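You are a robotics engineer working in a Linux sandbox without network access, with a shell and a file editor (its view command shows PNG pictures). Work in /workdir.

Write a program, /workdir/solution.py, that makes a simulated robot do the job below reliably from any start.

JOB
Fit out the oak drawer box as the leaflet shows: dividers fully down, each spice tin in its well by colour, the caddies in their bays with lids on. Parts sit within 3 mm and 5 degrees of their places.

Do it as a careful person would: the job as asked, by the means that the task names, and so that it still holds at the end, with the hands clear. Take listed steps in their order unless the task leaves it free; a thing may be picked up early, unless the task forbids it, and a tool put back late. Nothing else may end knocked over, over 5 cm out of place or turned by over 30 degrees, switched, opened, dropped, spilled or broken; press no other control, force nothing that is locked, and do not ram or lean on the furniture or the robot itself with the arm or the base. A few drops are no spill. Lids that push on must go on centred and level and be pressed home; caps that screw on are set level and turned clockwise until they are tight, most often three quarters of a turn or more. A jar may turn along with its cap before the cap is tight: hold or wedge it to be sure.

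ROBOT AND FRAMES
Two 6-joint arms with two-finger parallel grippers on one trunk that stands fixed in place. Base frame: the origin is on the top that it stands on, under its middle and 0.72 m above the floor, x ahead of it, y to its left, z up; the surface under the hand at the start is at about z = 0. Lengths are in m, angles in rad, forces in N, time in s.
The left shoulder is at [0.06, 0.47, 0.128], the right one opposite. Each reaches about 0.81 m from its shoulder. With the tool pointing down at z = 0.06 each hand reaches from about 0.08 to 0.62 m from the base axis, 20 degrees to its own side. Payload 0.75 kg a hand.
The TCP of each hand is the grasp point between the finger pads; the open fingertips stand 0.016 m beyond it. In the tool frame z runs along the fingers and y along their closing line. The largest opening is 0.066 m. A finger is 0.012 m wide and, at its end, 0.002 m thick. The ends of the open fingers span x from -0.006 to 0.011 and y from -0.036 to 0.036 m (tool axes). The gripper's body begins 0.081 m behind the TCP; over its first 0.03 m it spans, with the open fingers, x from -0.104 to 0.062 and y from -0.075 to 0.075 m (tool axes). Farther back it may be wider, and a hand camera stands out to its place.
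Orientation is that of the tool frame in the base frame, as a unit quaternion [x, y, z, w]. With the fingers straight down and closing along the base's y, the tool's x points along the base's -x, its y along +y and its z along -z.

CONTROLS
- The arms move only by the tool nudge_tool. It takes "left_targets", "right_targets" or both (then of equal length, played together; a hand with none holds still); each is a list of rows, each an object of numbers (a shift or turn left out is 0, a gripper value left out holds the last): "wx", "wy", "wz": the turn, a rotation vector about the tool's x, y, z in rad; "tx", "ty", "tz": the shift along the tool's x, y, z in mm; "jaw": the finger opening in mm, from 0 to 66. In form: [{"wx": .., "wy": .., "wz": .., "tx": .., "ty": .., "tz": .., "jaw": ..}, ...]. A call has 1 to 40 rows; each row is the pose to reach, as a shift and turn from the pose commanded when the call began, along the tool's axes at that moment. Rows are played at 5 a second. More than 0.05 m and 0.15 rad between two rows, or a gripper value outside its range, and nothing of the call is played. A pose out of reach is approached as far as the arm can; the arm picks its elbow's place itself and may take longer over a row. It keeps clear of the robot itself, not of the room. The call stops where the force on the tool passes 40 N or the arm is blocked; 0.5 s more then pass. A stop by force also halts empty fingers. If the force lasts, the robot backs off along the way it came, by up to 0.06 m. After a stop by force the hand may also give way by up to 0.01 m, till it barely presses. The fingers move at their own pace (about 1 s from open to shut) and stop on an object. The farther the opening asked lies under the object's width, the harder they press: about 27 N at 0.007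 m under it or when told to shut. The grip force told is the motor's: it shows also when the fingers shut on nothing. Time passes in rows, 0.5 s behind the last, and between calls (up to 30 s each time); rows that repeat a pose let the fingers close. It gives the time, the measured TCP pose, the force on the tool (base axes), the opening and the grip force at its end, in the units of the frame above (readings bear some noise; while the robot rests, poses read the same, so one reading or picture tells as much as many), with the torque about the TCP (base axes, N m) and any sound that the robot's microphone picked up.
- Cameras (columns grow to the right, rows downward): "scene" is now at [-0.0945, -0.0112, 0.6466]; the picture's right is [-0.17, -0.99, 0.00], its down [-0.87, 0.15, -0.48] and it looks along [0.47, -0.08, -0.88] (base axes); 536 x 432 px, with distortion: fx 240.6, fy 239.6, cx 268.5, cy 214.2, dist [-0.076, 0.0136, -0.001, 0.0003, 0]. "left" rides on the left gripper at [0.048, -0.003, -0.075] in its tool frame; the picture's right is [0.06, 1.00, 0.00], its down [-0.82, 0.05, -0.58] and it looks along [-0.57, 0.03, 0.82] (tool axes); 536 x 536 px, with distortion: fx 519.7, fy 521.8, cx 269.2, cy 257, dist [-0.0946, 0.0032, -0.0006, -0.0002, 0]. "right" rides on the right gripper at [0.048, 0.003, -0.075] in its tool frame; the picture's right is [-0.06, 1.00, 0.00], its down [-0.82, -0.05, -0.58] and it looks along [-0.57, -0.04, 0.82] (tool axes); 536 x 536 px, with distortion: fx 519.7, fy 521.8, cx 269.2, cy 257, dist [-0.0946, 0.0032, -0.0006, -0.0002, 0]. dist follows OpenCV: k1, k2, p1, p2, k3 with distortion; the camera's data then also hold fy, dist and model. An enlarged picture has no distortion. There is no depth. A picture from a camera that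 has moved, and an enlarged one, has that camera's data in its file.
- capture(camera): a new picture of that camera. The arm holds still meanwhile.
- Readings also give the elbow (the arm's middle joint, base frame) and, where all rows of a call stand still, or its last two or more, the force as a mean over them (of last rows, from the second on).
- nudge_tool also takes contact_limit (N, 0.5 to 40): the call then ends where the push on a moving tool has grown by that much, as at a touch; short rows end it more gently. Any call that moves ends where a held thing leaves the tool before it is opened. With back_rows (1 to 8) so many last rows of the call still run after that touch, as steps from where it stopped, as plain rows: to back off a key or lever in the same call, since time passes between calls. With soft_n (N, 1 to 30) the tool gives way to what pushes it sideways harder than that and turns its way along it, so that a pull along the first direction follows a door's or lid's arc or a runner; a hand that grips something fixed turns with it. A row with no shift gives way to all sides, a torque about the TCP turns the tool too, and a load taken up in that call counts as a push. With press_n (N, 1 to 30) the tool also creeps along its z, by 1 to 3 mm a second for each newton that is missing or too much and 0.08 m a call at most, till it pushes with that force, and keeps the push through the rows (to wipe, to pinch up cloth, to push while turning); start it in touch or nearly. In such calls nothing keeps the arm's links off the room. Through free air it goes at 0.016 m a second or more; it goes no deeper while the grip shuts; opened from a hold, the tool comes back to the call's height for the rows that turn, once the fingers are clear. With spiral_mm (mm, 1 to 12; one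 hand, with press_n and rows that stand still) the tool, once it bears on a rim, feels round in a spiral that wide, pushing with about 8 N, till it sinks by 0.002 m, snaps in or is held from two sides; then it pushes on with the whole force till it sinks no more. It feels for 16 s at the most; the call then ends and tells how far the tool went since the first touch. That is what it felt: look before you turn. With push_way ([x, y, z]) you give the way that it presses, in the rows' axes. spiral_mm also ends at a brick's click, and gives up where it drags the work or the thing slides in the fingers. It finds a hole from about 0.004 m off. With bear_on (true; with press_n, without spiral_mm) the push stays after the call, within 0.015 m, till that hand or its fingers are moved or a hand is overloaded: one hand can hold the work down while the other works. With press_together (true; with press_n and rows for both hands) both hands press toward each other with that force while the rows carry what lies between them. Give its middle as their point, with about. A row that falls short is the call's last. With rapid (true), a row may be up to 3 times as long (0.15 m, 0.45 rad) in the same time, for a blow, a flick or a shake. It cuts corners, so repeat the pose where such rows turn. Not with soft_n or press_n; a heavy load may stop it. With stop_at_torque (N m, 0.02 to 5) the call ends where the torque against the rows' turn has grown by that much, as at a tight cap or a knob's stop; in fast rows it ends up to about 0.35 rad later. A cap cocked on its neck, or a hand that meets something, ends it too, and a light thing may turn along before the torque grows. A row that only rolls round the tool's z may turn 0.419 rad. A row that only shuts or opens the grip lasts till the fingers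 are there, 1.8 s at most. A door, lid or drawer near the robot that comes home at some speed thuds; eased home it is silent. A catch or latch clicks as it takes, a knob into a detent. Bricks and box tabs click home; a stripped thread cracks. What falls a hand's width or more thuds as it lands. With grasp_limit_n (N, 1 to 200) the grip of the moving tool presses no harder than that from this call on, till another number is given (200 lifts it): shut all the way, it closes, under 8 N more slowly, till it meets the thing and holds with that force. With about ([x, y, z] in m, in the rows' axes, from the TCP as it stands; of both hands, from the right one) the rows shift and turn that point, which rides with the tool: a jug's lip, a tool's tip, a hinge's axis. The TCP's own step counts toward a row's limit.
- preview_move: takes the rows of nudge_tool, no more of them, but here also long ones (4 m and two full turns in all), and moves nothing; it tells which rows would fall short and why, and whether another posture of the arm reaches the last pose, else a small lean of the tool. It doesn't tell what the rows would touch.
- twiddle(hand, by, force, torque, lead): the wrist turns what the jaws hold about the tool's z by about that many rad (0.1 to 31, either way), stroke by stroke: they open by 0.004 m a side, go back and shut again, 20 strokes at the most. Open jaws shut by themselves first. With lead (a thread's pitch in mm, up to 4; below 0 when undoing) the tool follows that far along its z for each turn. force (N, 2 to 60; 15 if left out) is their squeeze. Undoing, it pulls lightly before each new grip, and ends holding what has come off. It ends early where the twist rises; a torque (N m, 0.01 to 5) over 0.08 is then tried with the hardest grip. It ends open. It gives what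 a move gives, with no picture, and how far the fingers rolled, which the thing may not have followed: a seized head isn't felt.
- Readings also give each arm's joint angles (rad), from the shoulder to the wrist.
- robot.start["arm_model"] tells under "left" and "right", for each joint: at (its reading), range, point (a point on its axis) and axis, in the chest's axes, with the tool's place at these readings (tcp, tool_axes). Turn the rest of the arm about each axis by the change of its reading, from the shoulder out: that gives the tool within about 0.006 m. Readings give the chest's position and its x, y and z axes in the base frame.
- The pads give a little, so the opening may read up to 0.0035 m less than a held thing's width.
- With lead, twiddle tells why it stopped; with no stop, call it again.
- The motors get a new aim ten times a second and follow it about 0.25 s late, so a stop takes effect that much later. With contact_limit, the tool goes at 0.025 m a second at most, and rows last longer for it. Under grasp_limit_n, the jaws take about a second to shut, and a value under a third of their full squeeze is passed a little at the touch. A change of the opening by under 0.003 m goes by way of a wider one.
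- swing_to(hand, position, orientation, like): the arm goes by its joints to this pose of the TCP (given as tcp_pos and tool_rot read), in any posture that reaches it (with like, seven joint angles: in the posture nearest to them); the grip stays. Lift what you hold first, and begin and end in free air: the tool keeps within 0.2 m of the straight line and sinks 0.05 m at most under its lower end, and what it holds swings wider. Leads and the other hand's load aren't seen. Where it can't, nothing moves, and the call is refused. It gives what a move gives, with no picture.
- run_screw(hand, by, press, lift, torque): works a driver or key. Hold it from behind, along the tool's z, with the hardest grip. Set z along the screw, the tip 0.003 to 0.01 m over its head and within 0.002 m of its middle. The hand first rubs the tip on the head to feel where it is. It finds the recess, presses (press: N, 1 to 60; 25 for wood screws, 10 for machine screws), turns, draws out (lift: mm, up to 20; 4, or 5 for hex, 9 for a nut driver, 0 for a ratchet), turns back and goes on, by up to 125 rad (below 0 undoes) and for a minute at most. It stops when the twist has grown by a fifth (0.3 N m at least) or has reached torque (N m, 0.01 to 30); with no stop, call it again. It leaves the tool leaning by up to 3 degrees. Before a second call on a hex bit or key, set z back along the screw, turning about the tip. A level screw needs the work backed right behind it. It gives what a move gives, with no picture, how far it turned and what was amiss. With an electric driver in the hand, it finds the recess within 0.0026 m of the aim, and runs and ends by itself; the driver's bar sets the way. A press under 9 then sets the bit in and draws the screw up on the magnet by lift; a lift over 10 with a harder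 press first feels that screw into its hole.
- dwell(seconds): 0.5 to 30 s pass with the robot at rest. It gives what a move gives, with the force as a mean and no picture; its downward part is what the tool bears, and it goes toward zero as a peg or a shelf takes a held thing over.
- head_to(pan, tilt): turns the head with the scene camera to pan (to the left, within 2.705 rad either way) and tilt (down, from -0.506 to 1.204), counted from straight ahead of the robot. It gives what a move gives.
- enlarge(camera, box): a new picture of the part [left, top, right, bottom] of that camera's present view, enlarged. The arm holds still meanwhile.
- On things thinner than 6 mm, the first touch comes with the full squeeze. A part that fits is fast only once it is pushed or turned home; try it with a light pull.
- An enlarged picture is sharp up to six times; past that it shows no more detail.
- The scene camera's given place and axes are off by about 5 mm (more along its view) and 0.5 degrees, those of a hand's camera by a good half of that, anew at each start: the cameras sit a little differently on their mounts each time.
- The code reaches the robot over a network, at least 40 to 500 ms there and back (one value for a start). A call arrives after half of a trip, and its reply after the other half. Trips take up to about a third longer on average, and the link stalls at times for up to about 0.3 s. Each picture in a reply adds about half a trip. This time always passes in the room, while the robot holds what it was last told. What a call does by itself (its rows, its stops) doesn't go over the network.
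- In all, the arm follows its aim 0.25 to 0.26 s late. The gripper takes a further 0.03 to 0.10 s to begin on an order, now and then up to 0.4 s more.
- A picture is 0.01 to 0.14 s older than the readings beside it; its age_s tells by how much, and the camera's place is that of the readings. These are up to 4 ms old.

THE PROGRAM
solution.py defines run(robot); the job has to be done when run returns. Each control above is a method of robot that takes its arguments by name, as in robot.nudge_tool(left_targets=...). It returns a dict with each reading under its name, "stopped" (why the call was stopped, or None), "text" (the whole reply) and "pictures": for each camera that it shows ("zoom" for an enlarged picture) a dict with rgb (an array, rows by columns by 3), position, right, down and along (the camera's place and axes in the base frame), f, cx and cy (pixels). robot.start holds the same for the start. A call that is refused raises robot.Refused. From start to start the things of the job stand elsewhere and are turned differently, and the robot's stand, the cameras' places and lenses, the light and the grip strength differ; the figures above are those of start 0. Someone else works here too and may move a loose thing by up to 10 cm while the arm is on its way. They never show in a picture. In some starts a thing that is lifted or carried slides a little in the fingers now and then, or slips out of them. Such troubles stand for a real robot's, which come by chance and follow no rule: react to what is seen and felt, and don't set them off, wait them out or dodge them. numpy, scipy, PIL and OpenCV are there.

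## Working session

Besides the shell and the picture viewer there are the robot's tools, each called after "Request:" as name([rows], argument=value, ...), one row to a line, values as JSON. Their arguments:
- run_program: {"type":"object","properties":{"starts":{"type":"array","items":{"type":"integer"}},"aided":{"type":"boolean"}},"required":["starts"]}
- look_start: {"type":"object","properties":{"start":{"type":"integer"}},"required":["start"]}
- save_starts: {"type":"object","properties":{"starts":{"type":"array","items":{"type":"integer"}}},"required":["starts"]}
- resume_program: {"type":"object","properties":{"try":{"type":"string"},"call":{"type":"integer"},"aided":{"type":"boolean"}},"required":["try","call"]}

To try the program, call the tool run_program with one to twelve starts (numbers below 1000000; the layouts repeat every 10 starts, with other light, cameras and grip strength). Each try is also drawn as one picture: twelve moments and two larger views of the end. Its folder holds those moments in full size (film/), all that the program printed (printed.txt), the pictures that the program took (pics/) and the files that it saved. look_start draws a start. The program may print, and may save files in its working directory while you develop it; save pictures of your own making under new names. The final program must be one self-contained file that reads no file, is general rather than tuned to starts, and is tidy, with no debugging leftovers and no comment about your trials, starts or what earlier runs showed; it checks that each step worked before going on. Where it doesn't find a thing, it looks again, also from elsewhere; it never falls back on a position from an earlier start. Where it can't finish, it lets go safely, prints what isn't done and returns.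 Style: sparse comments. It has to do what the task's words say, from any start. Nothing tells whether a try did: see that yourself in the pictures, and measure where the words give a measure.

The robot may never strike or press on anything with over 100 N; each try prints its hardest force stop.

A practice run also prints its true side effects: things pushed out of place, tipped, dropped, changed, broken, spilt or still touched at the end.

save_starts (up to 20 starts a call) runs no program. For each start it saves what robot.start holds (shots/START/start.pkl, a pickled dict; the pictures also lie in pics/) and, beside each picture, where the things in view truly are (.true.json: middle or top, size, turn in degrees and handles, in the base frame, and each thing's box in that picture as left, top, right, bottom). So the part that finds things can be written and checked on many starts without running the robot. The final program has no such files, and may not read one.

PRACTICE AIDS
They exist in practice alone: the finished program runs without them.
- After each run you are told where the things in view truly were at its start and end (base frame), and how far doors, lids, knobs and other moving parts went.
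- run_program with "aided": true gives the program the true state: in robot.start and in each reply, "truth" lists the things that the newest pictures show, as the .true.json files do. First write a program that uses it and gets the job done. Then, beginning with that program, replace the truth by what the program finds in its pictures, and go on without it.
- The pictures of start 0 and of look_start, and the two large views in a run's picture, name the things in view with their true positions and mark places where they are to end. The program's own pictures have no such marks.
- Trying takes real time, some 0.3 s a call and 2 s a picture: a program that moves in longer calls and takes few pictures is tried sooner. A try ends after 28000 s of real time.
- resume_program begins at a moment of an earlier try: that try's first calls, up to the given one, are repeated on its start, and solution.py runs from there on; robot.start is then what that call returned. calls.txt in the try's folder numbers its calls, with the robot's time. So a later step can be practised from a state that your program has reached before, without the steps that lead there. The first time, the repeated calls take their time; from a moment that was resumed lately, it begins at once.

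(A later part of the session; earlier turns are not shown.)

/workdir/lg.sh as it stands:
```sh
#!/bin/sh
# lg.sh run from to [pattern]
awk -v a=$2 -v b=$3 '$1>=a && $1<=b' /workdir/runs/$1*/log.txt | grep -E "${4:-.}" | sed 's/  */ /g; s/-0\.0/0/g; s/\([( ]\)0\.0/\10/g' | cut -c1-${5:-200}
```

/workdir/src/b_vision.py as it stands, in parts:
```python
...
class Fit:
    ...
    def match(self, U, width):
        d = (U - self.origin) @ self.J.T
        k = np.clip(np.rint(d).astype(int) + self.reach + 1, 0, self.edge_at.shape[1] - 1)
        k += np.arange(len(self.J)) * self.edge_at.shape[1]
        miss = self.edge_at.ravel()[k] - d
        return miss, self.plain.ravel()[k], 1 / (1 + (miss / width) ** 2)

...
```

Request:
run_program(starts=[131,138,139,146,149,156], aided=true)

```text
start 131: the program ran to its end; ended at 987 s after 505 calls; force stops 0; side effects: od paprika on the floor; picture: runs/032_start131/film.png
truly, at the start (base frame, m): oak drawer box middle [0.271, -0.12, 0.039], turned -96.0 degrees; dark grooved divider middle [0.355, 0.095, 0.026], turned -90.0 degrees; twin slot divider middle [0.355, 0.135, 0.026], turned 0.0 degrees; cross divider middle [0.355, 0.215, 0.026], turned -90.0 degrees; cross divider middle [0.355, 0.175, 0.026], turned -90.0 degrees; dark spice rack middle [0.306, -0.348, 0.011], turned -89.0 degrees; red paprika tin middle [0.486, -0.405, 0.03], turned -108.0 degrees; yellow turmeric tin middle [0.238, -0.501, 0.03], turned 2.0 degrees; green oregano tin middle [0.412, -0.439, 0.03], turned -97.0 degrees; white salt tin middle [0.334, -0.496, 0.03], turned -2.0 degrees; black pepper tin middle [0.273, -0.439, 0.03], turned -89.0 degrees; caddy lid middle [0.441, -0.511, 0.013], turned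 -92.0 degrees; oak caddy middle [0.445, 0.344, 0.027], turned 125.0 degrees; caddy lid middle [0.381, -0.613, 0.013], turned -108.0 degrees; oak caddy middle [0.258, 0.414, 0.027], turned 14.0 degrees; caddy lid middle [0.262, -0.606, 0.013], turned -26.0 degrees
truly, at the end (base frame, m): oak drawer box middle [0.271, -0.12, 0.039], turned -96.0 degrees; dark grooved divider middle [0.24, -0.183, 0.03], turned -96.0 degrees; twin slot divider middle [0.273, -0.086, 0.03], turned -96.0 degrees; cross divider middle [0.246, -0.116, 0.03], turned -96.0 degrees; cross divider middle [0.254, -0.051, 0.03], turned -96.0 degrees; dark spice rack middle [0.235, -0.215, 0.021], turned -97.0 degrees; red paprika tin middle [-0.163, -0.265, -0.7], turned 136.0 degrees; yellow turmeric tin middle [0.19, -0.209, 0.04], turned 144.0 degrees; green oregano tin middle [0.235, -0.216, 0.04], turned 31.0 degrees; white salt tin middle [0.281, -0.221, 0.04], turned 123.0 degrees; black pepper tin middle [0.326, -0.226, 0.04], turned 88.0 degrees; oak caddy middle [0.375, 0.451, 0.027], turned -74.0 degrees; caddy lid middle [0.441, -0.511, 0.013], turned -92.0 degrees; oak caddy middle [0.445, 0.344, 0.027], turned 125.0 degrees; caddy lid middle [0.381, -0.613, 0.013], turned -108.0 degrees; oak caddy middle [0.258, 0.414, 0.027], turned 14.0 degrees
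black tin: let go for practice
white tin: it is not where it was
red tin: let go for practice
Not done: red tin, caddy 1, caddy 2, caddy 3, lid 1, lid 2, lid 3
real 1090 robot 987 pics 260 calls 505

start 138: the program ran to its end; ended at 1585 s after 807 calls; force stops 0; side effects: none; picture: runs/032_start138/film.png
truly, at the start (base frame, m): oak drawer box middle [0.35, -0.123, 0.039], turned 174.0 degrees; dark grooved divider middle [0.355, 0.095, 0.026], turned -90.0 degrees; twin slot divider middle [0.355, 0.135, 0.026], turned 0.0 degrees; cross divider middle [0.355, 0.215, 0.026], turned -90.0 degrees; cross divider middle [0.355, 0.175, 0.026], turned -90.0 degrees; dark spice rack middle [0.347, -0.35, 0.011], turned -88.0 degrees; red paprika tin middle [0.443, -0.422, 0.03], turned -104.0 degrees; yellow turmeric tin middle [0.162, -0.36, 0.03], turned -43.0 degrees; green oregano tin middle [0.368, -0.456, 0.03], turned -85.0 degrees; white salt tin middle [0.327, -0.565, 0.03], turned 139.0 degrees; black pepper tin middle [0.249, -0.481, 0.03], turned 9.0 degrees; oak caddy middle [0.085, 0.297, 0.027], turned 6.0 degrees; caddy lid middle [0.424, -0.549, 0.013], turned 158.0 degrees; oak caddy middle [0.597, 0.25, 0.027], turned 44.0 degrees; caddy lid middle [0.452, -0.672, 0.013], turned 155.0 degrees; oak caddy middle [0.455, 0.315, 0.027], turned 5.0 degrees
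truly, at the end (base frame, m): oak drawer box middle [0.35, -0.123, 0.039], turned 174.0 degrees; dark grooved divider middle [0.285, -0.092, 0.03], turned 174.0 degrees; twin slot divider middle [0.383, -0.124, 0.03], turned 174.0 degrees; cross divider middle [0.418, -0.104, 0.03], turned 174.0 degrees; cross divider middle [0.352, -0.098, 0.03], turned 174.0 degrees; dark spice rack middle [0.253, -0.087, 0.021], turned 174.0 degrees; red paprika tin middle [0.262, 0.004, 0.04], turned 97.0 degrees; yellow turmeric tin middle [0.259, -0.042, 0.04], turned 28.0 degrees; green oregano tin middle [0.252, -0.088, 0.04], turned -46.0 degrees; white salt tin middle [0.247, -0.134, 0.04], turned -152.0 degrees; black pepper tin middle [0.242, -0.179, 0.04], turned 62.0 degrees; oak caddy middle [0.444, -0.181, 0.037], turned -6.0 degrees; caddy lid middle [0.311, -0.166, 0.071], turned 174.0 degrees; oak caddy middle [0.378, -0.172, 0.037], turned -6.0 degrees; caddy lid middle [0.444, -0.181, 0.071], turned 174.0 degrees; oak caddy middle [0.312, -0.166, 0.037], turned 174.0 degrees
cross divider 2: stopped in row 11 (left hand): the held thing left the tool
yellow tin: let go for practice
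red tin: let go for practice
caddy 1: let go for practice
lid 1: let go for practice
The drawer box is fitted out.
real 1736 robot 1573 pics 364 calls 807

start 139: the program ran to its end; ended at 1523 s after 727 calls; force stops 0; side effects: none; picture: runs/032_start139/film.png
truly, at the start (base frame, m): oak drawer box middle [0.282, -0.008, 0.039], turned -77.0 degrees; dark grooved divider middle [0.355, 0.195, 0.026], turned -90.0 degrees; twin slot divider middle [0.355, 0.235, 0.026], turned 0.0 degrees; cross divider middle [0.355, 0.315, 0.026], turned -90.0 degrees; cross divider middle [0.355, 0.275, 0.026], turned -90.0 degrees; dark spice rack middle [0.231, -0.243, 0.011], turned -87.0 degrees; red paprika tin middle [0.427, -0.317, 0.03], turned 14.0 degrees; yellow turmeric tin middle [0.221, -0.328, 0.03], turned 180.0 degrees; green oregano tin middle [0.359, -0.364, 0.03], turned -95.0 degrees; white salt tin middle [0.259, -0.402, 0.03], turned -87.0 degrees; black pepper tin middle [0.281, -0.329, 0.03], turned -92.0 degrees; oak caddy middle [0.479, 0.551, 0.027], turned 1.0 degrees; caddy lid middle [0.466, -0.419, 0.013], turned -89.0 degrees; oak caddy middle [0.558, -0.025, 0.027], turned -46.0 degrees; caddy lid middle [0.343, -0.547, 0.013], turned -137.0 degrees; oak caddy middle [0.251, 0.523, 0.027], turned 177.0 degrees
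truly, at the end (base frame, m): oak drawer box middle [0.282, -0.008, 0.039], turned -77.0 degrees; dark grooved divider middle [0.273, -0.079, 0.03], turned -77.0 degrees; twin slot divider middle [0.272, 0.024, 0.03], turned -76.0 degrees; cross divider middle [0.242, 0.051, 0.03], turned -77.0 degrees; cross divider middle [0.257, -0.014, 0.03], turned -77.0 degrees; dark spice rack middle [0.28, -0.111, 0.021], turned -77.0 degrees; red paprika tin middle [0.192, -0.132, 0.04], turned 28.0 degrees; yellow turmeric tin middle [0.235, -0.121, 0.04], turned -32.0 degrees; green oregano tin middle [0.28, -0.112, 0.04], turned -138.0 degrees; white salt tin middle [0.325, -0.101, 0.04], turned 47.0 degrees; black pepper tin middle [0.37, -0.09, 0.04], turned -80.0 degrees; oak caddy middle [0.305, 0.1, 0.037], turned 104.0 degrees; caddy lid middle [0.321, 0.034, 0.071], turned -77.0 degrees; oak caddy middle [0.321, 0.035, 0.037], turned -77.0 degrees; caddy lid middle [0.335, -0.03, 0.071], turned -76.0 degrees; oak caddy middle [0.335, -0.03, 0.037], turned 104.0 degrees
twin divider: stopped in row 9 (left hand): the held thing left the tool
black tin: let go for practice
black tin: stopped in row 8 (right hand): the held thing left the tool
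green tin: let go for practice
caddy 1: let go for practice
lid 3: let go for practice
The drawer box is fitted out.
real 1623 robot 1505 pics 337 calls 727

start 146: the program ran to its end; ended at 2790 s after 1663 calls; force stops 0; side effects: none; picture: runs/032_start146/film.png
truly, at the start (base frame, m): oak drawer box middle [0.265, -0.12, 0.039], turned -90.0 degrees; dark grooved divider middle [0.255, 0.095, 0.026], turned -90.0 degrees; twin slot divider middle [0.255, 0.135, 0.026], turned 0.0 degrees; cross divider middle [0.255, 0.215, 0.026], turned -90.0 degrees; cross divider middle [0.255, 0.175, 0.026], turned -90.0 degrees; dark spice rack middle [0.18, -0.324, 0.011], turned -94.0 degrees; red paprika tin middle [0.368, -0.344, 0.03], turned -88.0 degrees; yellow turmeric tin middle [0.191, -0.516, 0.03], turned 123.0 degrees; green oregano tin middle [0.21, -0.42, 0.03], turned 9.0 degrees; white salt tin middle [0.273, -0.557, 0.03], turned 149.0 degrees; black pepper tin middle [0.018, -0.315, 0.03], turned 109.0 degrees; oak caddy middle [0.059, 0.246, 0.027], turned -118.0 degrees; caddy lid middle [0.305, -0.436, 0.013], turned -59.0 degrees; oak caddy middle [0.44, 0.315, 0.027], turned -66.0 degrees; caddy lid middle [0.37, -0.608, 0.013], turned -158.0 degrees; oak caddy middle [0.27, 0.29, 0.027], turned 119.0 degrees
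truly, at the end (base frame, m): oak drawer box middle [0.265, -0.12, 0.039], turned -90.0 degrees; dark grooved divider middle [0.239, -0.186, 0.03], turned -90.0 degrees; twin slot divider middle [0.263, -0.086, 0.03], turned -90.0 degrees; cross divider middle [0.24, -0.12, 0.03], turned -90.0 degrees; cross divider middle [0.24, -0.053, 0.03], turned -90.0 degrees; dark spice rack middle [0.241, -0.22, 0.021], turned -90.0 degrees; red paprika tin middle [0.149, -0.22, 0.04], turned -87.0 degrees; yellow turmeric tin middle [0.195, -0.219, 0.04], turned -86.0 degrees; green oregano tin middle [0.241, -0.219, 0.04], turned 150.0 degrees; white salt tin middle [0.287, -0.22, 0.04], turned 120.0 degrees; black pepper tin middle [0.332, -0.219, 0.04], turned 68.0 degrees; oak caddy middle [0.314, -0.085, 0.037], turned 90.0 degrees; caddy lid middle [0.312, -0.444, 0.013], turned -65.0 degrees; oak caddy middle [0.314, -0.152, 0.037], turned -90.0 degrees; caddy lid middle [0.313, -0.02, 0.071], turned 90.0 degrees; oak caddy middle [0.313, -0.02, 0.037], turned -90.0 degrees
black tin: let go for practice
green tin: let go for practice
caddy 2: let go for practice
lid 2: let go for practice
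lid 2: no way to grip it
lid 2: no way to grip it
lid 3: it did not go in
lid 3: it did not go in
lid 3: it did not go in
lid 3: it did not go in
lid 3: it did not go in
lid 3: it did not go in
lid 3: it did not go in
lid 3: it did not go in
lid 3: it did not go in
lid 3: it did not go in
Not done: lid 3
real 4251 robot 2790 pics 971 calls 1663

start 149: the program ran to its end; ended at 1399 s after 723 calls; force stops 0; side effects: none; picture: runs/032_start149/film.png
truly, at the start (base frame, m): oak drawer box middle [0.282, -0.008, 0.039], turned -77.0 degrees; dark grooved divider middle [0.355, 0.195, 0.026], turned -90.0 degrees; twin slot divider middle [0.355, 0.235, 0.026], turned 0.0 degrees; cross divider middle [0.355, 0.315, 0.026], turned -90.0 degrees; cross divider middle [0.355, 0.275, 0.026], turned -90.0 degrees; dark spice rack middle [0.231, -0.243, 0.011], turned -87.0 degrees; red paprika tin middle [0.427, -0.317, 0.03], turned 14.0 degrees; yellow turmeric tin middle [0.221, -0.328, 0.03], turned 180.0 degrees; green oregano tin middle [0.359, -0.364, 0.03], turned -95.0 degrees; white salt tin middle [0.259, -0.402, 0.03], turned -87.0 degrees; black pepper tin middle [0.281, -0.329, 0.03], turned -92.0 degrees; oak caddy middle [0.479, 0.551, 0.027], turned 1.0 degrees; caddy lid middle [0.466, -0.419, 0.013], turned -89.0 degrees; oak caddy middle [0.559, -0.024, 0.027], turned -46.0 degrees; caddy lid middle [0.343, -0.547, 0.013], turned -137.0 degrees; oak caddy middle [0.251, 0.524, 0.027], turned 177.0 degrees
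truly, at the end (base frame, m): oak drawer box middle [0.282, -0.008, 0.039], turned -77.0 degrees; dark grooved divider middle [0.273, -0.078, 0.03], turned -77.0 degrees; twin slot divider middle [0.272, 0.024, 0.03], turned -76.0 degrees; cross divider middle [0.242, 0.05, 0.03], turned -77.0 degrees; cross divider middle [0.257, -0.014, 0.03], turned -77.0 degrees; dark spice rack middle [0.281, -0.11, 0.021], turned -77.0 degrees; red paprika tin middle [0.193, -0.131, 0.04], turned 32.0 degrees; yellow turmeric tin middle [0.236, -0.121, 0.04], turned -96.0 degrees; green oregano tin middle [0.28, -0.11, 0.04], turned 113.0 degrees; white salt tin middle [0.325, -0.1, 0.04], turned 46.0 degrees; black pepper tin middle [0.37, -0.089, 0.04], turned 113.0 degrees; oak caddy middle [0.335, -0.029, 0.037], turned -76.0 degrees; caddy lid middle [0.336, -0.029, 0.071], turned -76.0 degrees; oak caddy middle [0.32, 0.035, 0.037], turned 104.0 degrees; caddy lid middle [0.304, 0.101, 0.071], turned 103.0 degrees; oak caddy middle [0.304, 0.101, 0.037], turned 103.0 degrees
green tin: it is not where it was
green tin: let go for practice
yellow tin: let go for practice
caddy 1: let go for practice
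lid 1: let go for practice
The drawer box is fitted out.
real 1576 robot 1380 pics 344 calls 723

start 156: the program ran to its end; ended at 1256 s after 739 calls; force stops 0; side effects: none; picture: runs/032_start156/film.png
truly, at the start (base frame, m): oak drawer box middle [0.265, -0.12, 0.039], turned -90.0 degrees; dark grooved divider middle [0.255, 0.095, 0.026], turned -90.0 degrees; twin slot divider middle [0.255, 0.135, 0.026], turned 0.0 degrees; cross divider middle [0.255, 0.215, 0.026], turned -90.0 degrees; cross divider middle [0.255, 0.175, 0.026], turned -90.0 degrees; dark spice rack middle [0.18, -0.324, 0.011], turned -94.0 degrees; red paprika tin middle [0.368, -0.344, 0.03], turned -88.0 degrees; yellow turmeric tin middle [0.191, -0.516, 0.03], turned 123.0 degrees; green oregano tin middle [0.21, -0.42, 0.03], turned 9.0 degrees; white salt tin middle [0.273, -0.557, 0.03], turned 149.0 degrees; black pepper tin middle [0.018, -0.315, 0.03], turned 109.0 degrees; oak caddy middle [0.059, 0.246, 0.027], turned -118.0 degrees; caddy lid middle [0.305, -0.436, 0.013], turned -59.0 degrees; oak caddy middle [0.44, 0.315, 0.027], turned -66.0 degrees; caddy lid middle [0.37, -0.608, 0.013], turned -158.0 degrees; oak caddy middle [0.27, 0.29, 0.027], turned 119.0 degrees
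truly, at the end (base frame, m): oak drawer box middle [0.265, -0.12, 0.039], turned -90.0 degrees; dark grooved divider middle [0.24, -0.187, 0.03], turned -90.0 degrees; twin slot divider middle [0.263, -0.086, 0.03], turned -90.0 degrees; cross divider middle [0.24, -0.12, 0.03], turned -90.0 degrees; cross divider middle [0.24, -0.053, 0.03], turned -90.0 degrees; dark spice rack middle [0.241, -0.22, 0.021], turned -90.0 degrees; red paprika tin middle [0.149, -0.22, 0.04], turned -25.0 degrees; yellow turmeric tin middle [0.195, -0.219, 0.04], turned -99.0 degrees; green oregano tin middle [0.24, -0.221, 0.04], turned 115.0 degrees; white salt tin middle [0.287, -0.219, 0.04], turned -60.0 degrees; black pepper tin middle [0.332, -0.219, 0.04], turned 35.0 degrees; oak caddy middle [0.313, -0.087, 0.037], turned 90.0 degrees; caddy lid middle [0.305, -0.436, 0.013], turned -59.0 degrees; oak caddy middle [0.313, -0.021, 0.037], turned -90.0 degrees; caddy lid middle [0.37, -0.608, 0.013], turned -158.0 degrees; oak caddy middle [0.297, -0.148, 0.078], turned -118.0 degrees
yellow tin: let go for practice
red tin: let go for practice
caddy 3: let go for practice
caddy 3: it is not where it was
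Not done: caddy 3, lid 1, lid 2, lid 3
real 1525 robot 1256 pics 412 calls 739
```

```bash
cd /workdir && grep -E "PLAN|TROUBLE|REFRESH|CHECK|UNEXPL|PRESS" runs/032_start146/log.txt | awk '/lid 1/{f=1} f' | head -40 | sed 's/  */ /g' | cut -c1-220; echo; grep -E "PLAN|TROUBLE|REFRESH|CHECK|UNEXPL|SEARCH|WAYS" runs/032_start156/log.txt | awk '/caddy 3/{f=1} f' | head -70 | sed 's/  */ /g' | cut -c1-200
```

```text
 714 PLAN lid 1 R(-0,-1,14|10) cost 0.5 3.4s real 1463 robot 1265
 740 CHECK lid 1 True off(-0.5 1.3 0.0)(0.0 0.0 0.1)
 740 PLAN lid 2 R(-0,-1,14|10) cost 0.5 2.3s real 1515 robot 1322
 750 TROUBLE lid 2 Dropped('let go for practice') ['(241 470 270)', '(312 -91 112)']
 777 REFRESH (315.1 -93.3 81.0)(-124.9 -129.4 -0.1) missing [] 
 777 PLAN STROKE right (316 -112 68) (-6 168 0) 0.0
 784 TROUBLE lid 2 Stuck('no way to grip it') ['(240 470 271)', '(241 -470 270)']
 814 REFRESH (306.9 44.1 49.5)(47.3 132.6 -78.8) missing [] 
 814 PLAN STROKE left (290 33 43) (147 -3 0) 0.0
 820 TROUBLE lid 2 Stuck('no way to grip it') ['(241 470 270)', '(241 -471 270)']
 848 REFRESH (331.8 42.5 28.0)(-90.5 -52.6 -90.5) missing [] 
 848 PLAN lid 2 L(3,0,16|30) cost 2.2 0.1s real 1774 robot 1501
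 876 CHECK lid 2 True off(0.1 0.9 0.0)(0.0 0.0 0.2) est-true(0.4 0.6 -0.1)
 876 PLAN lid 3 R(-0,-1,14|10) cost 0.5 1.2s real 1836 robot 1587
 948 TROUBLE lid 3 Trouble('it did not go in') ['(240 470 269)', '(319 -92 91)']
 953 REFRESH None missing [] 
 953 PLAN lid 3 R(0,-2,11|10) cost 0.5 0.0s real 2025 robot 1694
1017 TROUBLE lid 3 Trouble('it did not go in') ['(240 470 269)', '(318 -93 91)']
1022 REFRESH None missing [] 
1022 PLAN lid 3 R(0,-1,11|10) STOP(304 -440 -0) cost 2.4 1.6s real 2228 robot 1796
1032 PLAN lid 3 R(-0,-1,14|10) cost 0.5 1.3s real 2251 robot 1820
1104 TROUBLE lid 3 Trouble('it did not go in') ['(240 470 269)', '(319 -92 92)']
1110 REFRESH None missing [] 
1110 PLAN lid 3 R(0,-2,13|10) cost 0.5 0.0s real 2457 robot 1933
1178 TROUBLE lid 3 Trouble('it did not go in') ['(240 470 269)', '(319 -93 91)']
1183 REFRESH None missing [] 
1183 PLAN lid 3 R(0,-2,12|9) STOP(306 -441 1) cost 2.4 1.5s real 2675 robot 2039
1193 PLAN lid 3 R(-0,-1,14|10) cost 0.5 1.8s real 2715 robot 2063
1266 TROUBLE lid 3 Trouble('it did not go in') ['(240 470 269)', '(319 -92 93)']
1271 REFRESH None missing [] 
1271 PLAN lid 3 R(0,-2,14|10) cost 0.5 0.0s real 2999 robot 2180
1336 TROUBLE lid 3 Trouble('it did not go in') ['(240 470 269)', '(319 -92 93)']
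1341 REFRESH None missing [] 
1341 PLAN lid 3 R(1,-2,13|10) STOP(307 -443 0) cost 2.4 1.5s real 3276 robot 2285
1351 PLAN lid 3 R(-0,-1,14|10) cost 0.5 1.6s real 3313 robot 2309
1423 TROUBLE lid 3 Trouble('it did not go in') ['(240 470 269)', '(318 -92 92)']
1428 REFRESH None missing [] 
1428 PLAN lid 3 R(1,-1,13|10) cost 0.5 0.0s real 3581 robot 2423
1495 TROUBLE lid 3 Trouble('it did not go in') ['(241 470 269)', '(319 -92 92)']
1500 REFRESH None missing [] 

 515 PLAN caddy 3 L(0,0,43|-0) STOP(80 100 0) cost 3.2 4.4s real 1100 robot 940
 524 TROUBLE caddy 3 Dropped('let go for practice') ['(265 261 164)', '(241 -467 271)']
 543 SEARCH caddy 3 4 (274 234 28) q0.47
 543 SEARCH caddy 3 4 (274 234 28) q0.47
 543 SEARCH caddy 3 4 (261 227 44) q0.26
 546 SEARCH caddy 3 4 (256 275 38) q0.20
 546 SEARCH caddy 3 4 (275 299 31) q0.24
 546 SEARCH caddy 3 4 (274 234 28) q0.48
 546 SEARCH caddy 3 4 (274 234 28) q0.47
 546 SEARCH caddy 3 4 (274 234 28) q0.48
 546 SEARCH caddy 3 4 (274 234 28) q0.47
 549 SEARCH caddy 3 4 (257 75 27) q0.30
 549 SEARCH caddy 3 4 (290 75 26) q0.30
 549 SEARCH caddy 3 4 (243 73 43) q0.25
 549 SEARCH caddy 3 4 (234 75 25) q0.30
 549 SEARCH caddy 3 4 (302 73 52) q0.26
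 549 SEARCH caddy 3 4 (316 75 20) q0.29
 549 SEARCH caddy 3 4 (313 75 24) q0.29
 549 SEARCH caddy 3 4 (321 75 24) q0.29
 549 SEARCH caddy 3 4 (313 75 24) q0.29
 552 WAYS caddy 3 [680, 295, 419, 346] turned 0
 552 REFRESH (262.6 258.7 28.0)(87.4 -55.5 87.4) missing [] 
 552 PLAN caddy 3 R(-10,42,42|35) STOP(216 -82 50) cost 6.8 3.0s real 1202 robot 976
 558 WAYS caddy 3 [1093, 514, 699, 556] turned 0
 573 PLAN caddy 3 R(26,0,43|-0) cost 0.7 5.3s real 1248 robot 1073
 578 WAYS caddy 3 [725, 315, 465, 333] turned 1
 578 TROUBLE caddy 3 Lost('it is not where it was') ['(240 471 270)', '(242 -105 139)']
 597 SEARCH caddy 3 4 (92 12 81) q0.19
 597 SEARCH caddy 3 4 (71 -9 61) q0.14
 597 SEARCH caddy 3 4 (119 12 126) q0.26
 597 SEARCH caddy 3 4 (119 12 126) q0.26
 597 SEARCH caddy 3 4 (79 -1 71) q0.21
 600 SEARCH caddy 3 4 (213 -84 45) q0.18
 600 SEARCH caddy 3 4 (197 -83 31) q0.33
 600 SEARCH caddy 3 4 (180 -133 61) q0.26
 600 SEARCH caddy 3 4 (168 -128 89) q0.27
 600 SEARCH caddy 3 4 (170 -129 87) q0.26
 600 SEARCH caddy 3 4 (183 -139 52) q0.29
 603 SEARCH caddy 3 4 (276 236 27) q0.11
 603 SEARCH caddy 3 4 (224 245 75) q0.19
 603 SEARCH caddy 3 4 (279 257 38) q0.16
 603 SEARCH caddy 3 4 (219 194 37) q0.21
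 603 SEARCH caddy 3 4 (309 211 64) q0.18
 606 SEARCH caddy 3 4 (123 -27 87) q0.20
 606 SEARCH caddy 3 4 (148 -63 91) q0.18
 606 SEARCH caddy 3 4 (123 -61 113) q0.16
 606 SEARCH caddy 3 4 (149 -66 136) q0.24
 606 SEARCH caddy 3 4 (117 13 117) q0.27
 606 SEARCH caddy 3 4 (161 -59 143) q0.16
 606 SEARCH caddy 3 4 (148 -64 144) q0.23
 609 SEARCH caddy 3 4 (271 -7 113) q0.20
 609 SEARCH caddy 3 4 (327 -48 79) q0.22
 609 SEARCH caddy 3 4 (225 12 125) q0.24
 609 SEARCH caddy 3 4 (243 -40 157) q0.23
 609 SEARCH caddy 3 4 (230 -19 129) q0.20
 609 REFRESH False missing ['caddy 3'] UNEXPLAINED oak caddy(297 -148 78)(25 130)66
```

```bash
cd /workdir && ./lg.sh 032_start156 552 580 . 220; ls runs/032_start156/pics | awk -F_ '$1>=552 && $1<=600' | tr '\n' ' '; echo; ls runs/032_start146/pics | awk -F_ '$1>=745 && $1<=900' | tr '\n' ' '
```

```text
 552 fit 198 caddy(0.1 0.1 0.4)(0.3 0.1 -0.2)[180:94 207:59 298:78 q55] left(-0.1 0.2 0.2)(0 0.1 0.1) right(-0.2 -0.6 -0.2)(0 0 0) lid 1(0 0 0)(0 0 0)[0:0 0:0 0:0 q0] lid 2(0 0 0)(0 0 0)[0:0 0:0 0:0 q0] lid 3(0 0 0)(0 0 
 552 fit 199 caddy(1.4 -0.2 -0.1)(0.2 -0.1 -0.5)[195:52 299:65 281:59 q37] left(0.1 0.2 0.1)(0 -0.1 0.1) right(0.7 -0.8 0.5)(0 0 0.1) lid 1(0 0 0)(0 0 0)[0:0 0:0 0:0 q0] lid 2(0 0 0)(0 0 0)[0:0 0:0 0:0 q0] lid 3(0 0 0)(0
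 552 fit 200 caddy(-0.1 0 0.2)(0.3 0.1 -0.2)[131:95 301:51 203:74 q44] left(-0.1 0.2 0.2)(0 0.1 0.1) right(-0.2 -0.6 -0.2)(0 0 0) lid 1(0 0 0)(0 0 0)[0:0 0:0 0:0 q0] lid 2(0 0 0)(0 0 0)[0:0 0:0 0:0 q0] lid 3(0 0 0)(0 0 0
 552 fit 201 caddy(1.3 -0.5 0.1)(0 -0.1 -0.5)[132:70 207:75 201:64 q45] left(0 0.3 0)(-0.1 -0.1 0.1) right(0.7 -0.9 0.3)(0 0 0.1) lid 1(0 0 0)(0 0 0)[0:0 0:0 0:0 q0] lid 2(0 0 0)(0 0 0)[0:0 0:0 0:0 q0] lid 3(0 0 0)(0 0 0
 552 WAYS caddy 3 [680, 295, 419, 346] turned 0
 552 REFRESH (262.6 258.7 28.0)(87.4 -55.5 87.4) missing [] 
 552 PLAN caddy 3 R(-10,42,42|35) STOP(216 -82 50) cost 6.8 3.0s real 1202 robot 976
 556 r MOVE 40 err (0.4 -0.8 -1.5)(-0.3 -0.1 -0.1) q (-0 -0 3 -6 -3 4) F (-2 -4 -2) w66.1
 558 fit 202 caddy(0.5 0.4 -0.4)(0.3 0.1 0.1)[149:97 179:97 q71] right(0.4 -0.8 0.5)(0.3 -0.1 0) lid 1(0 0 0)(0 0 0)[0:0 0:0 q0] lid 2(0 0 0)(0 0 0)[0:0 0:0 q0] lid 3(0 0 0)(0 0 0)[0:0 0:0 q0] 0.3s
 558 fit 203 caddy(-0.5 1.2 0.7)(0.3 0.4 0.1)[140:66 194:62 q47] right(0.1 -0.7 0.9)(0.1 0 0) lid 1(0 0 0)(0 0 0)[0:0 0:0 q0] lid 2(0 0 0)(0 0 0)[0:0 0:0 q0] lid 3(0 0 0)(0 0 0)[0:0 0:0 q0] 0.3s
 558 fit 204 caddy(0.6 0.4 -0.7)(0.4 0.2 0.1)[90:98 132:96 q68] right(0.4 -0.8 0.6)(0.3 -0.1 0) lid 1(0 0 0)(0 0 0)[0:0 0:0 q0] lid 2(0 0 0)(0 0 0)[0:0 0:0 q0] lid 3(0 0 0)(0 0 0)[0:0 0:0 q0] 0.3s
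 558 fit 205 caddy(-0.1 1.0 0.4)(0 0.4 0.4)[95:99 132:76 q58] right(0.3 -0.8 0.6)(0.3 0.1 0) lid 1(0 0 0)(0 0 0)[0:0 0:0 q0] lid 2(0 0 0)(0 0 0)[0:0 0:0 q0] lid 3(0 0 0)(0 0 0)[0:0 0:0 q0] 0.3s
 558 WAYS caddy 3 [1093, 514, 699, 556] turned 0
 558 fit 206 caddy(-0.1 -0.2 -0.2)(0 0 0)[150:99 180:96 q69] right(0.2 -0.9 1.1)(0.3 -0.2 0) lid 1(0 0 0)(0 0 0)[0:0 0:0 q0] lid 2(0 0 0)(0 0 0)[0:0 0:0 q0] lid 3(0 0 0)(0 0 0)[0:0 0:0 q0] 0.2s
 559 r move 5 err (-0.2 -1.1 2.9)(0.2 -0.2 0) q (-0 -10 10 2 -2 -4) F (-4 -6 -0) w27.0
 560 r move 7 err (-0.3 -0.2 1.3)(0 -0.2 0) q (1 -5 6 -2 -3 -1) F (0 2 -1) w27.0
 561 r grip 0 -> 3.8 33N
 564 r MOVE 41 err (0 -0.6 1.4)(0.1 -0.1 0) q (-0 -5 2 -1 -0 -0) F (0 0 -1) w3.8
 567 fit 207 right(-0.9 -0.6 0.4)(0.2 -0.1 0.1) left(-0.3 1.1 -0.2)(-0.1 0 0) caddy(-0.1 0.1 -0.1)(-0.2 -0.4 0.1)[134:98 163:82 92:92 q67] box(0.1 -0.1)(0)[116:78 265:86 295:99 q66] 1.2s
 567 MEAS 
 568 r move 7 err (0.2 0.2 2.0)(0.2 0.2 0.1) q (-2 -1 -4 4 5 -2) F (0 2 0) w3.8
 570 r grip 10.0 -> 9.9 0N
 572 r move 47 err (0.4 -0.7 0.4)(0 0 0.1) q (-3 3 -3 0 2 -5) F (-0 -1 1) w9.9
 573 r grip 66.0 -> 66.1 0N
 573 PLAN caddy 3 R(26,0,43|-0) cost 0.7 5.3s real 1248 robot 1073
 576 r MOVE 29 err (-0.7 -0.6 -0.2)(-0.2 -0.1 0.1) q (2 -1 2 -3 2 2) F (-0 -2 -1) w66.1
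 578 fit 208 caddy(-1.1 0.3 -0.4)(-1.1 -0.4 -0.2)[261:37 189:32 q18] right(-0.1 0.5 0.4)(0.1 -0.1 0) lid 1(0 0 0)(0 0 0)[0:0 0:0 q0] lid 2(0 0 0)(0 0 0)[0:0 0:0 q0] lid 3(0 0 0)(0 0 0)[0:0 0:0 q0] 1.0s
 578 fit 209 caddy(-1.0 0.9 -0.3)(-0.8 0.7 0)[164:41 128:34 q20] right(-0.2 0.5 0.6)(0 -0.2 0) lid 1(0 0 0)(0 0 0)[0:0 0:0 q0] lid 2(0 0 0)(0 0 0)[0:0 0:0 q0] lid 3(0 0 0)(0 0 0)[0:0 0:0 q0] 0.9s
 578 fit 210 caddy(-1.5 1.3 -0.4)(-1.1 -0.5 -0.3)[134:46 131:32 q23] right(-0.2 0.5 0.5)(0.1 -0.2 0) lid 1(0 0 0)(0 0 0)[0:0 0:0 q0] lid 2(0 0 0)(0 0 0)[0:0 0:0 q0] lid 3(0 0 0)(0 0 0)[0:0 0:0 q0] 0.8s
 578 fit 211 caddy(-1.0 0.5 0.8)(-0.7 -1.4 -0.5)[163:36 188:29 q17] right(-0.2 0.5 0.5)(0 -0.1 0) lid 1(0 0 0)(0 0 0)[0:0 0:0 q0] lid 2(0 0 0)(0 0 0)[0:0 0:0 q0] lid 3(0 0 0)(0 0 0)[0:0 0:0 q0] 0.8s
 578 WAYS caddy 3 [725, 315, 465, 333] turned 1
 578 fit 212 caddy(-0.3 0.1 0.1)(0 0 0)[229:36 190:32 q18] right(-0.1 0.5 0.2)(0.1 -0.1 0) lid 1(0 0 0)(0 0 0)[0:0 0:0 q0] lid 2(0 0 0)(0 0 0)[0:0 0:0 q0] lid 3(0 0 0)(0 0 0)[0:0 0:0 q0] 0.4s
 578 TROUBLE caddy 3 Lost('it is not where it was') ['(240 471 270)', '(242 -105 139)']
 579 r move 29 err (0.2 0.8 0.5)(-0.2 0 0.2) q (7 -1 -2 -2 -1 4) F (0 1 -1) w66.1
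552_zoom.json 552_zoom.png 553_scene.json 553_scene.png 556_left.json 556_left.png 563_zoom.json 563_zoom.png 564_zoom.json 564_zoom.png 565_zoom.json 565_zoom.png 566_zoom.json 566_zoom.png 567_zoom.json 567_zoom.png 568_zoom.json 568_zoom.png 569_zoom.json 569_zoom.png 570_zoom.json 570_zoom.png 571_zoom.json 571_zoom.png 572_zoom.json 572_zoom.png 573_zoom.json 573_zoom.png 574_zoom.json 574_zoom.png 575_zoom.json 575_zoom.png 576_zoom.json 576_zoom.png 577_scene.json 577_scene.png 578_zoom.json 578_zoom.png 579_zoom.json 579_zoom.png 580_zoom.json 580_zoom.png 581_zoom.json 581_zoom.png 582_zoom.json 582_zoom.png 583_zoom.json 583_zoom.png 584_zoom.json 584_zoom.png 585_zoom.json 585_zoom.png 586_zoom.json 586_zoom.png 587_zoom.json 587_zoom.png 588_zoom.json 588_zoom.png 589_zoom.json 589_zoom.png 590_scene.json 590_scene.png 594_right.json 594_right.png 595_zoom.json 595_zoom.png 
749_left.json 749_left.png 750_zoom.json 750_zoom.png 751_zoom.json 751_zoom.png 758_zoom.json 758_zoom.png 759_zoom.json 759_zoom.png 760_zoom.json 760_zoom.png 761_scene.json 761_scene.png 764_right.json 764_right.png 771_right.json 771_right.png 772_zoom.json 772_zoom.png 773_zoom.json 773_zoom.png 776_right.json 776_right.png 777_zoom.json 777_zoom.png 778_zoom.json 778_zoom.png 784_zoom.json 784_zoom.png 785_zoom.json 785_zoom.png 786_zoom.json 786_zoom.png 787_scene.json 787_scene.png 790_right.json 790_right.png 799_zoom.json 799_zoom.png 800_zoom.json 800_zoom.png 801_zoom.json 801_zoom.png 802_zoom.json 802_zoom.png 803_zoom.json 803_zoom.png 804_zoom.json 804_zoom.png 805_zoom.json 805_zoom.png 806_zoom.json 806_zoom.png 807_zoom.json 807_zoom.png 808_zoom.json 808_zoom.png 809_zoom.json 809_zoom.png 810_zoom.json 810_zoom.png 811_zoom.json 811_zoom.png 812_zoom.json 812_zoom.png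 813_scene.json 813_scene.png 814_zoom.json 814_zoom.png 815_zoom.json 815_zoom.png 816_zoom.json 816_zoom.png 817_zoom.json 817_zoom.png 818_zoom.json 818_zoom.png 819_zoom.json 819_zoom.png 820_zoom.json 820_zoom.png 821_zoom.json 821_zoom.png 822_zoom.json 822_zoom.png 823_zoom.json 823_zoom.png 831_zoom.json 831_zoom.png 832_zoom.json 832_zoom.png 833_zoom.json 833_zoom.png 834_zoom.json 834_zoom.png 835_zoom.json 835_zoom.png 836_zoom.json 836_zoom.png 837_zoom.json 837_zoom.png 838_zoom.json 838_zoom.png 839_zoom.json 839_zoom.png 840_zoom.json 840_zoom.png 841_zoom.json 841_zoom.png 842_zoom.json 842_zoom.png 843_zoom.json 843_zoom.png 844_zoom.json 844_zoom.png 845_scene.json 845_scene.png 846_zoom.json 846_zoom.png 847_zoom.json 847_zoom.png 848_zoom.json 848_zoom.png 849_zoom.json 849_zoom.png 850_zoom.json 850_zoom.png 851_zoom.json 851_zoom.png 852_zoom.json 852_zoom.png 853_zoom.json 853_zoom.png 854_zoom.json 854_zoom.png 855_zoom.json 855_zoom.png 856_zoom.json 856_zoom.png 857_zoom.json 857_zoom.png 858_zoom.json 858_zoom.png 859_zoom.json 859_zoom.png 860_zoom.json 860_zoom.png 867_zoom.json 867_zoom.png 868_zoom.json 868_zoom.png 869_zoom.json 869_zoom.png 870_zoom.json 870_zoom.png 871_zoom.json 871_zoom.png 872_zoom.json 872_zoom.png 873_zoom.json 873_zoom.png 874_zoom.json 874_zoom.png 875_zoom.json 875_zoom.png 876_zoom.json 876_zoom.png 877_zoom.json 877_zoom.png 878_zoom.json 878_zoom.png 879_zoom.json 879_zoom.png 880_zoom.json 880_zoom.png 881_scene.json 881_scene.png 882_zoom.json 882_zoom.png 883_zoom.json 883_zoom.png 884_zoom.json 884_zoom.png 885_zoom.json 885_zoom.png 886_zoom.json 886_zoom.png 887_zoom.json 887_zoom.png 888_zoom.json 888_zoom.png 889_zoom.json 889_zoom.png 890_zoom.json 890_zoom.png 891_zoom.json 891_zoom.png 892_zoom.json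 892_zoom.png 893_zoom.json 893_zoom.png 894_zoom.json 894_zoom.png 895_scene.json 895_scene.png 898_left.json 898_left.png 899_zoom.json 899_zoom.png 
```

```bash
cd /workdir && python - <<'E'
import cv2,numpy as np
a=cv2.imread('runs/032_start156/f207.jpg')[:,536:1072]; b=cv2.imread('runs/032_start156/f212.jpg')
import re
def fit_at(run,call): return max(int(m.group(2)) for l in open(f'runs/{run}/log.txt') for m in [re.match(r' *(\d+) +fit (\d+)',l)] if m and int(m.group(1))<=call)
rows=[np.hstack([a,b])]
for c in (777,848,948):
    im=cv2.imread('runs/032_start146/f%03d.jpg'%fit_at('032_start146',c)); z=np.zeros((536,1608,3),np.uint8); z[:,:im.shape[1]]=im; rows.append(z)
cv2.imwrite('tmp/a.png',cv2.resize(np.vstack(rows),None,fx=.8,fy=.8,interpolation=cv2.INTER_AREA))
E
```

```text
(no output)
```

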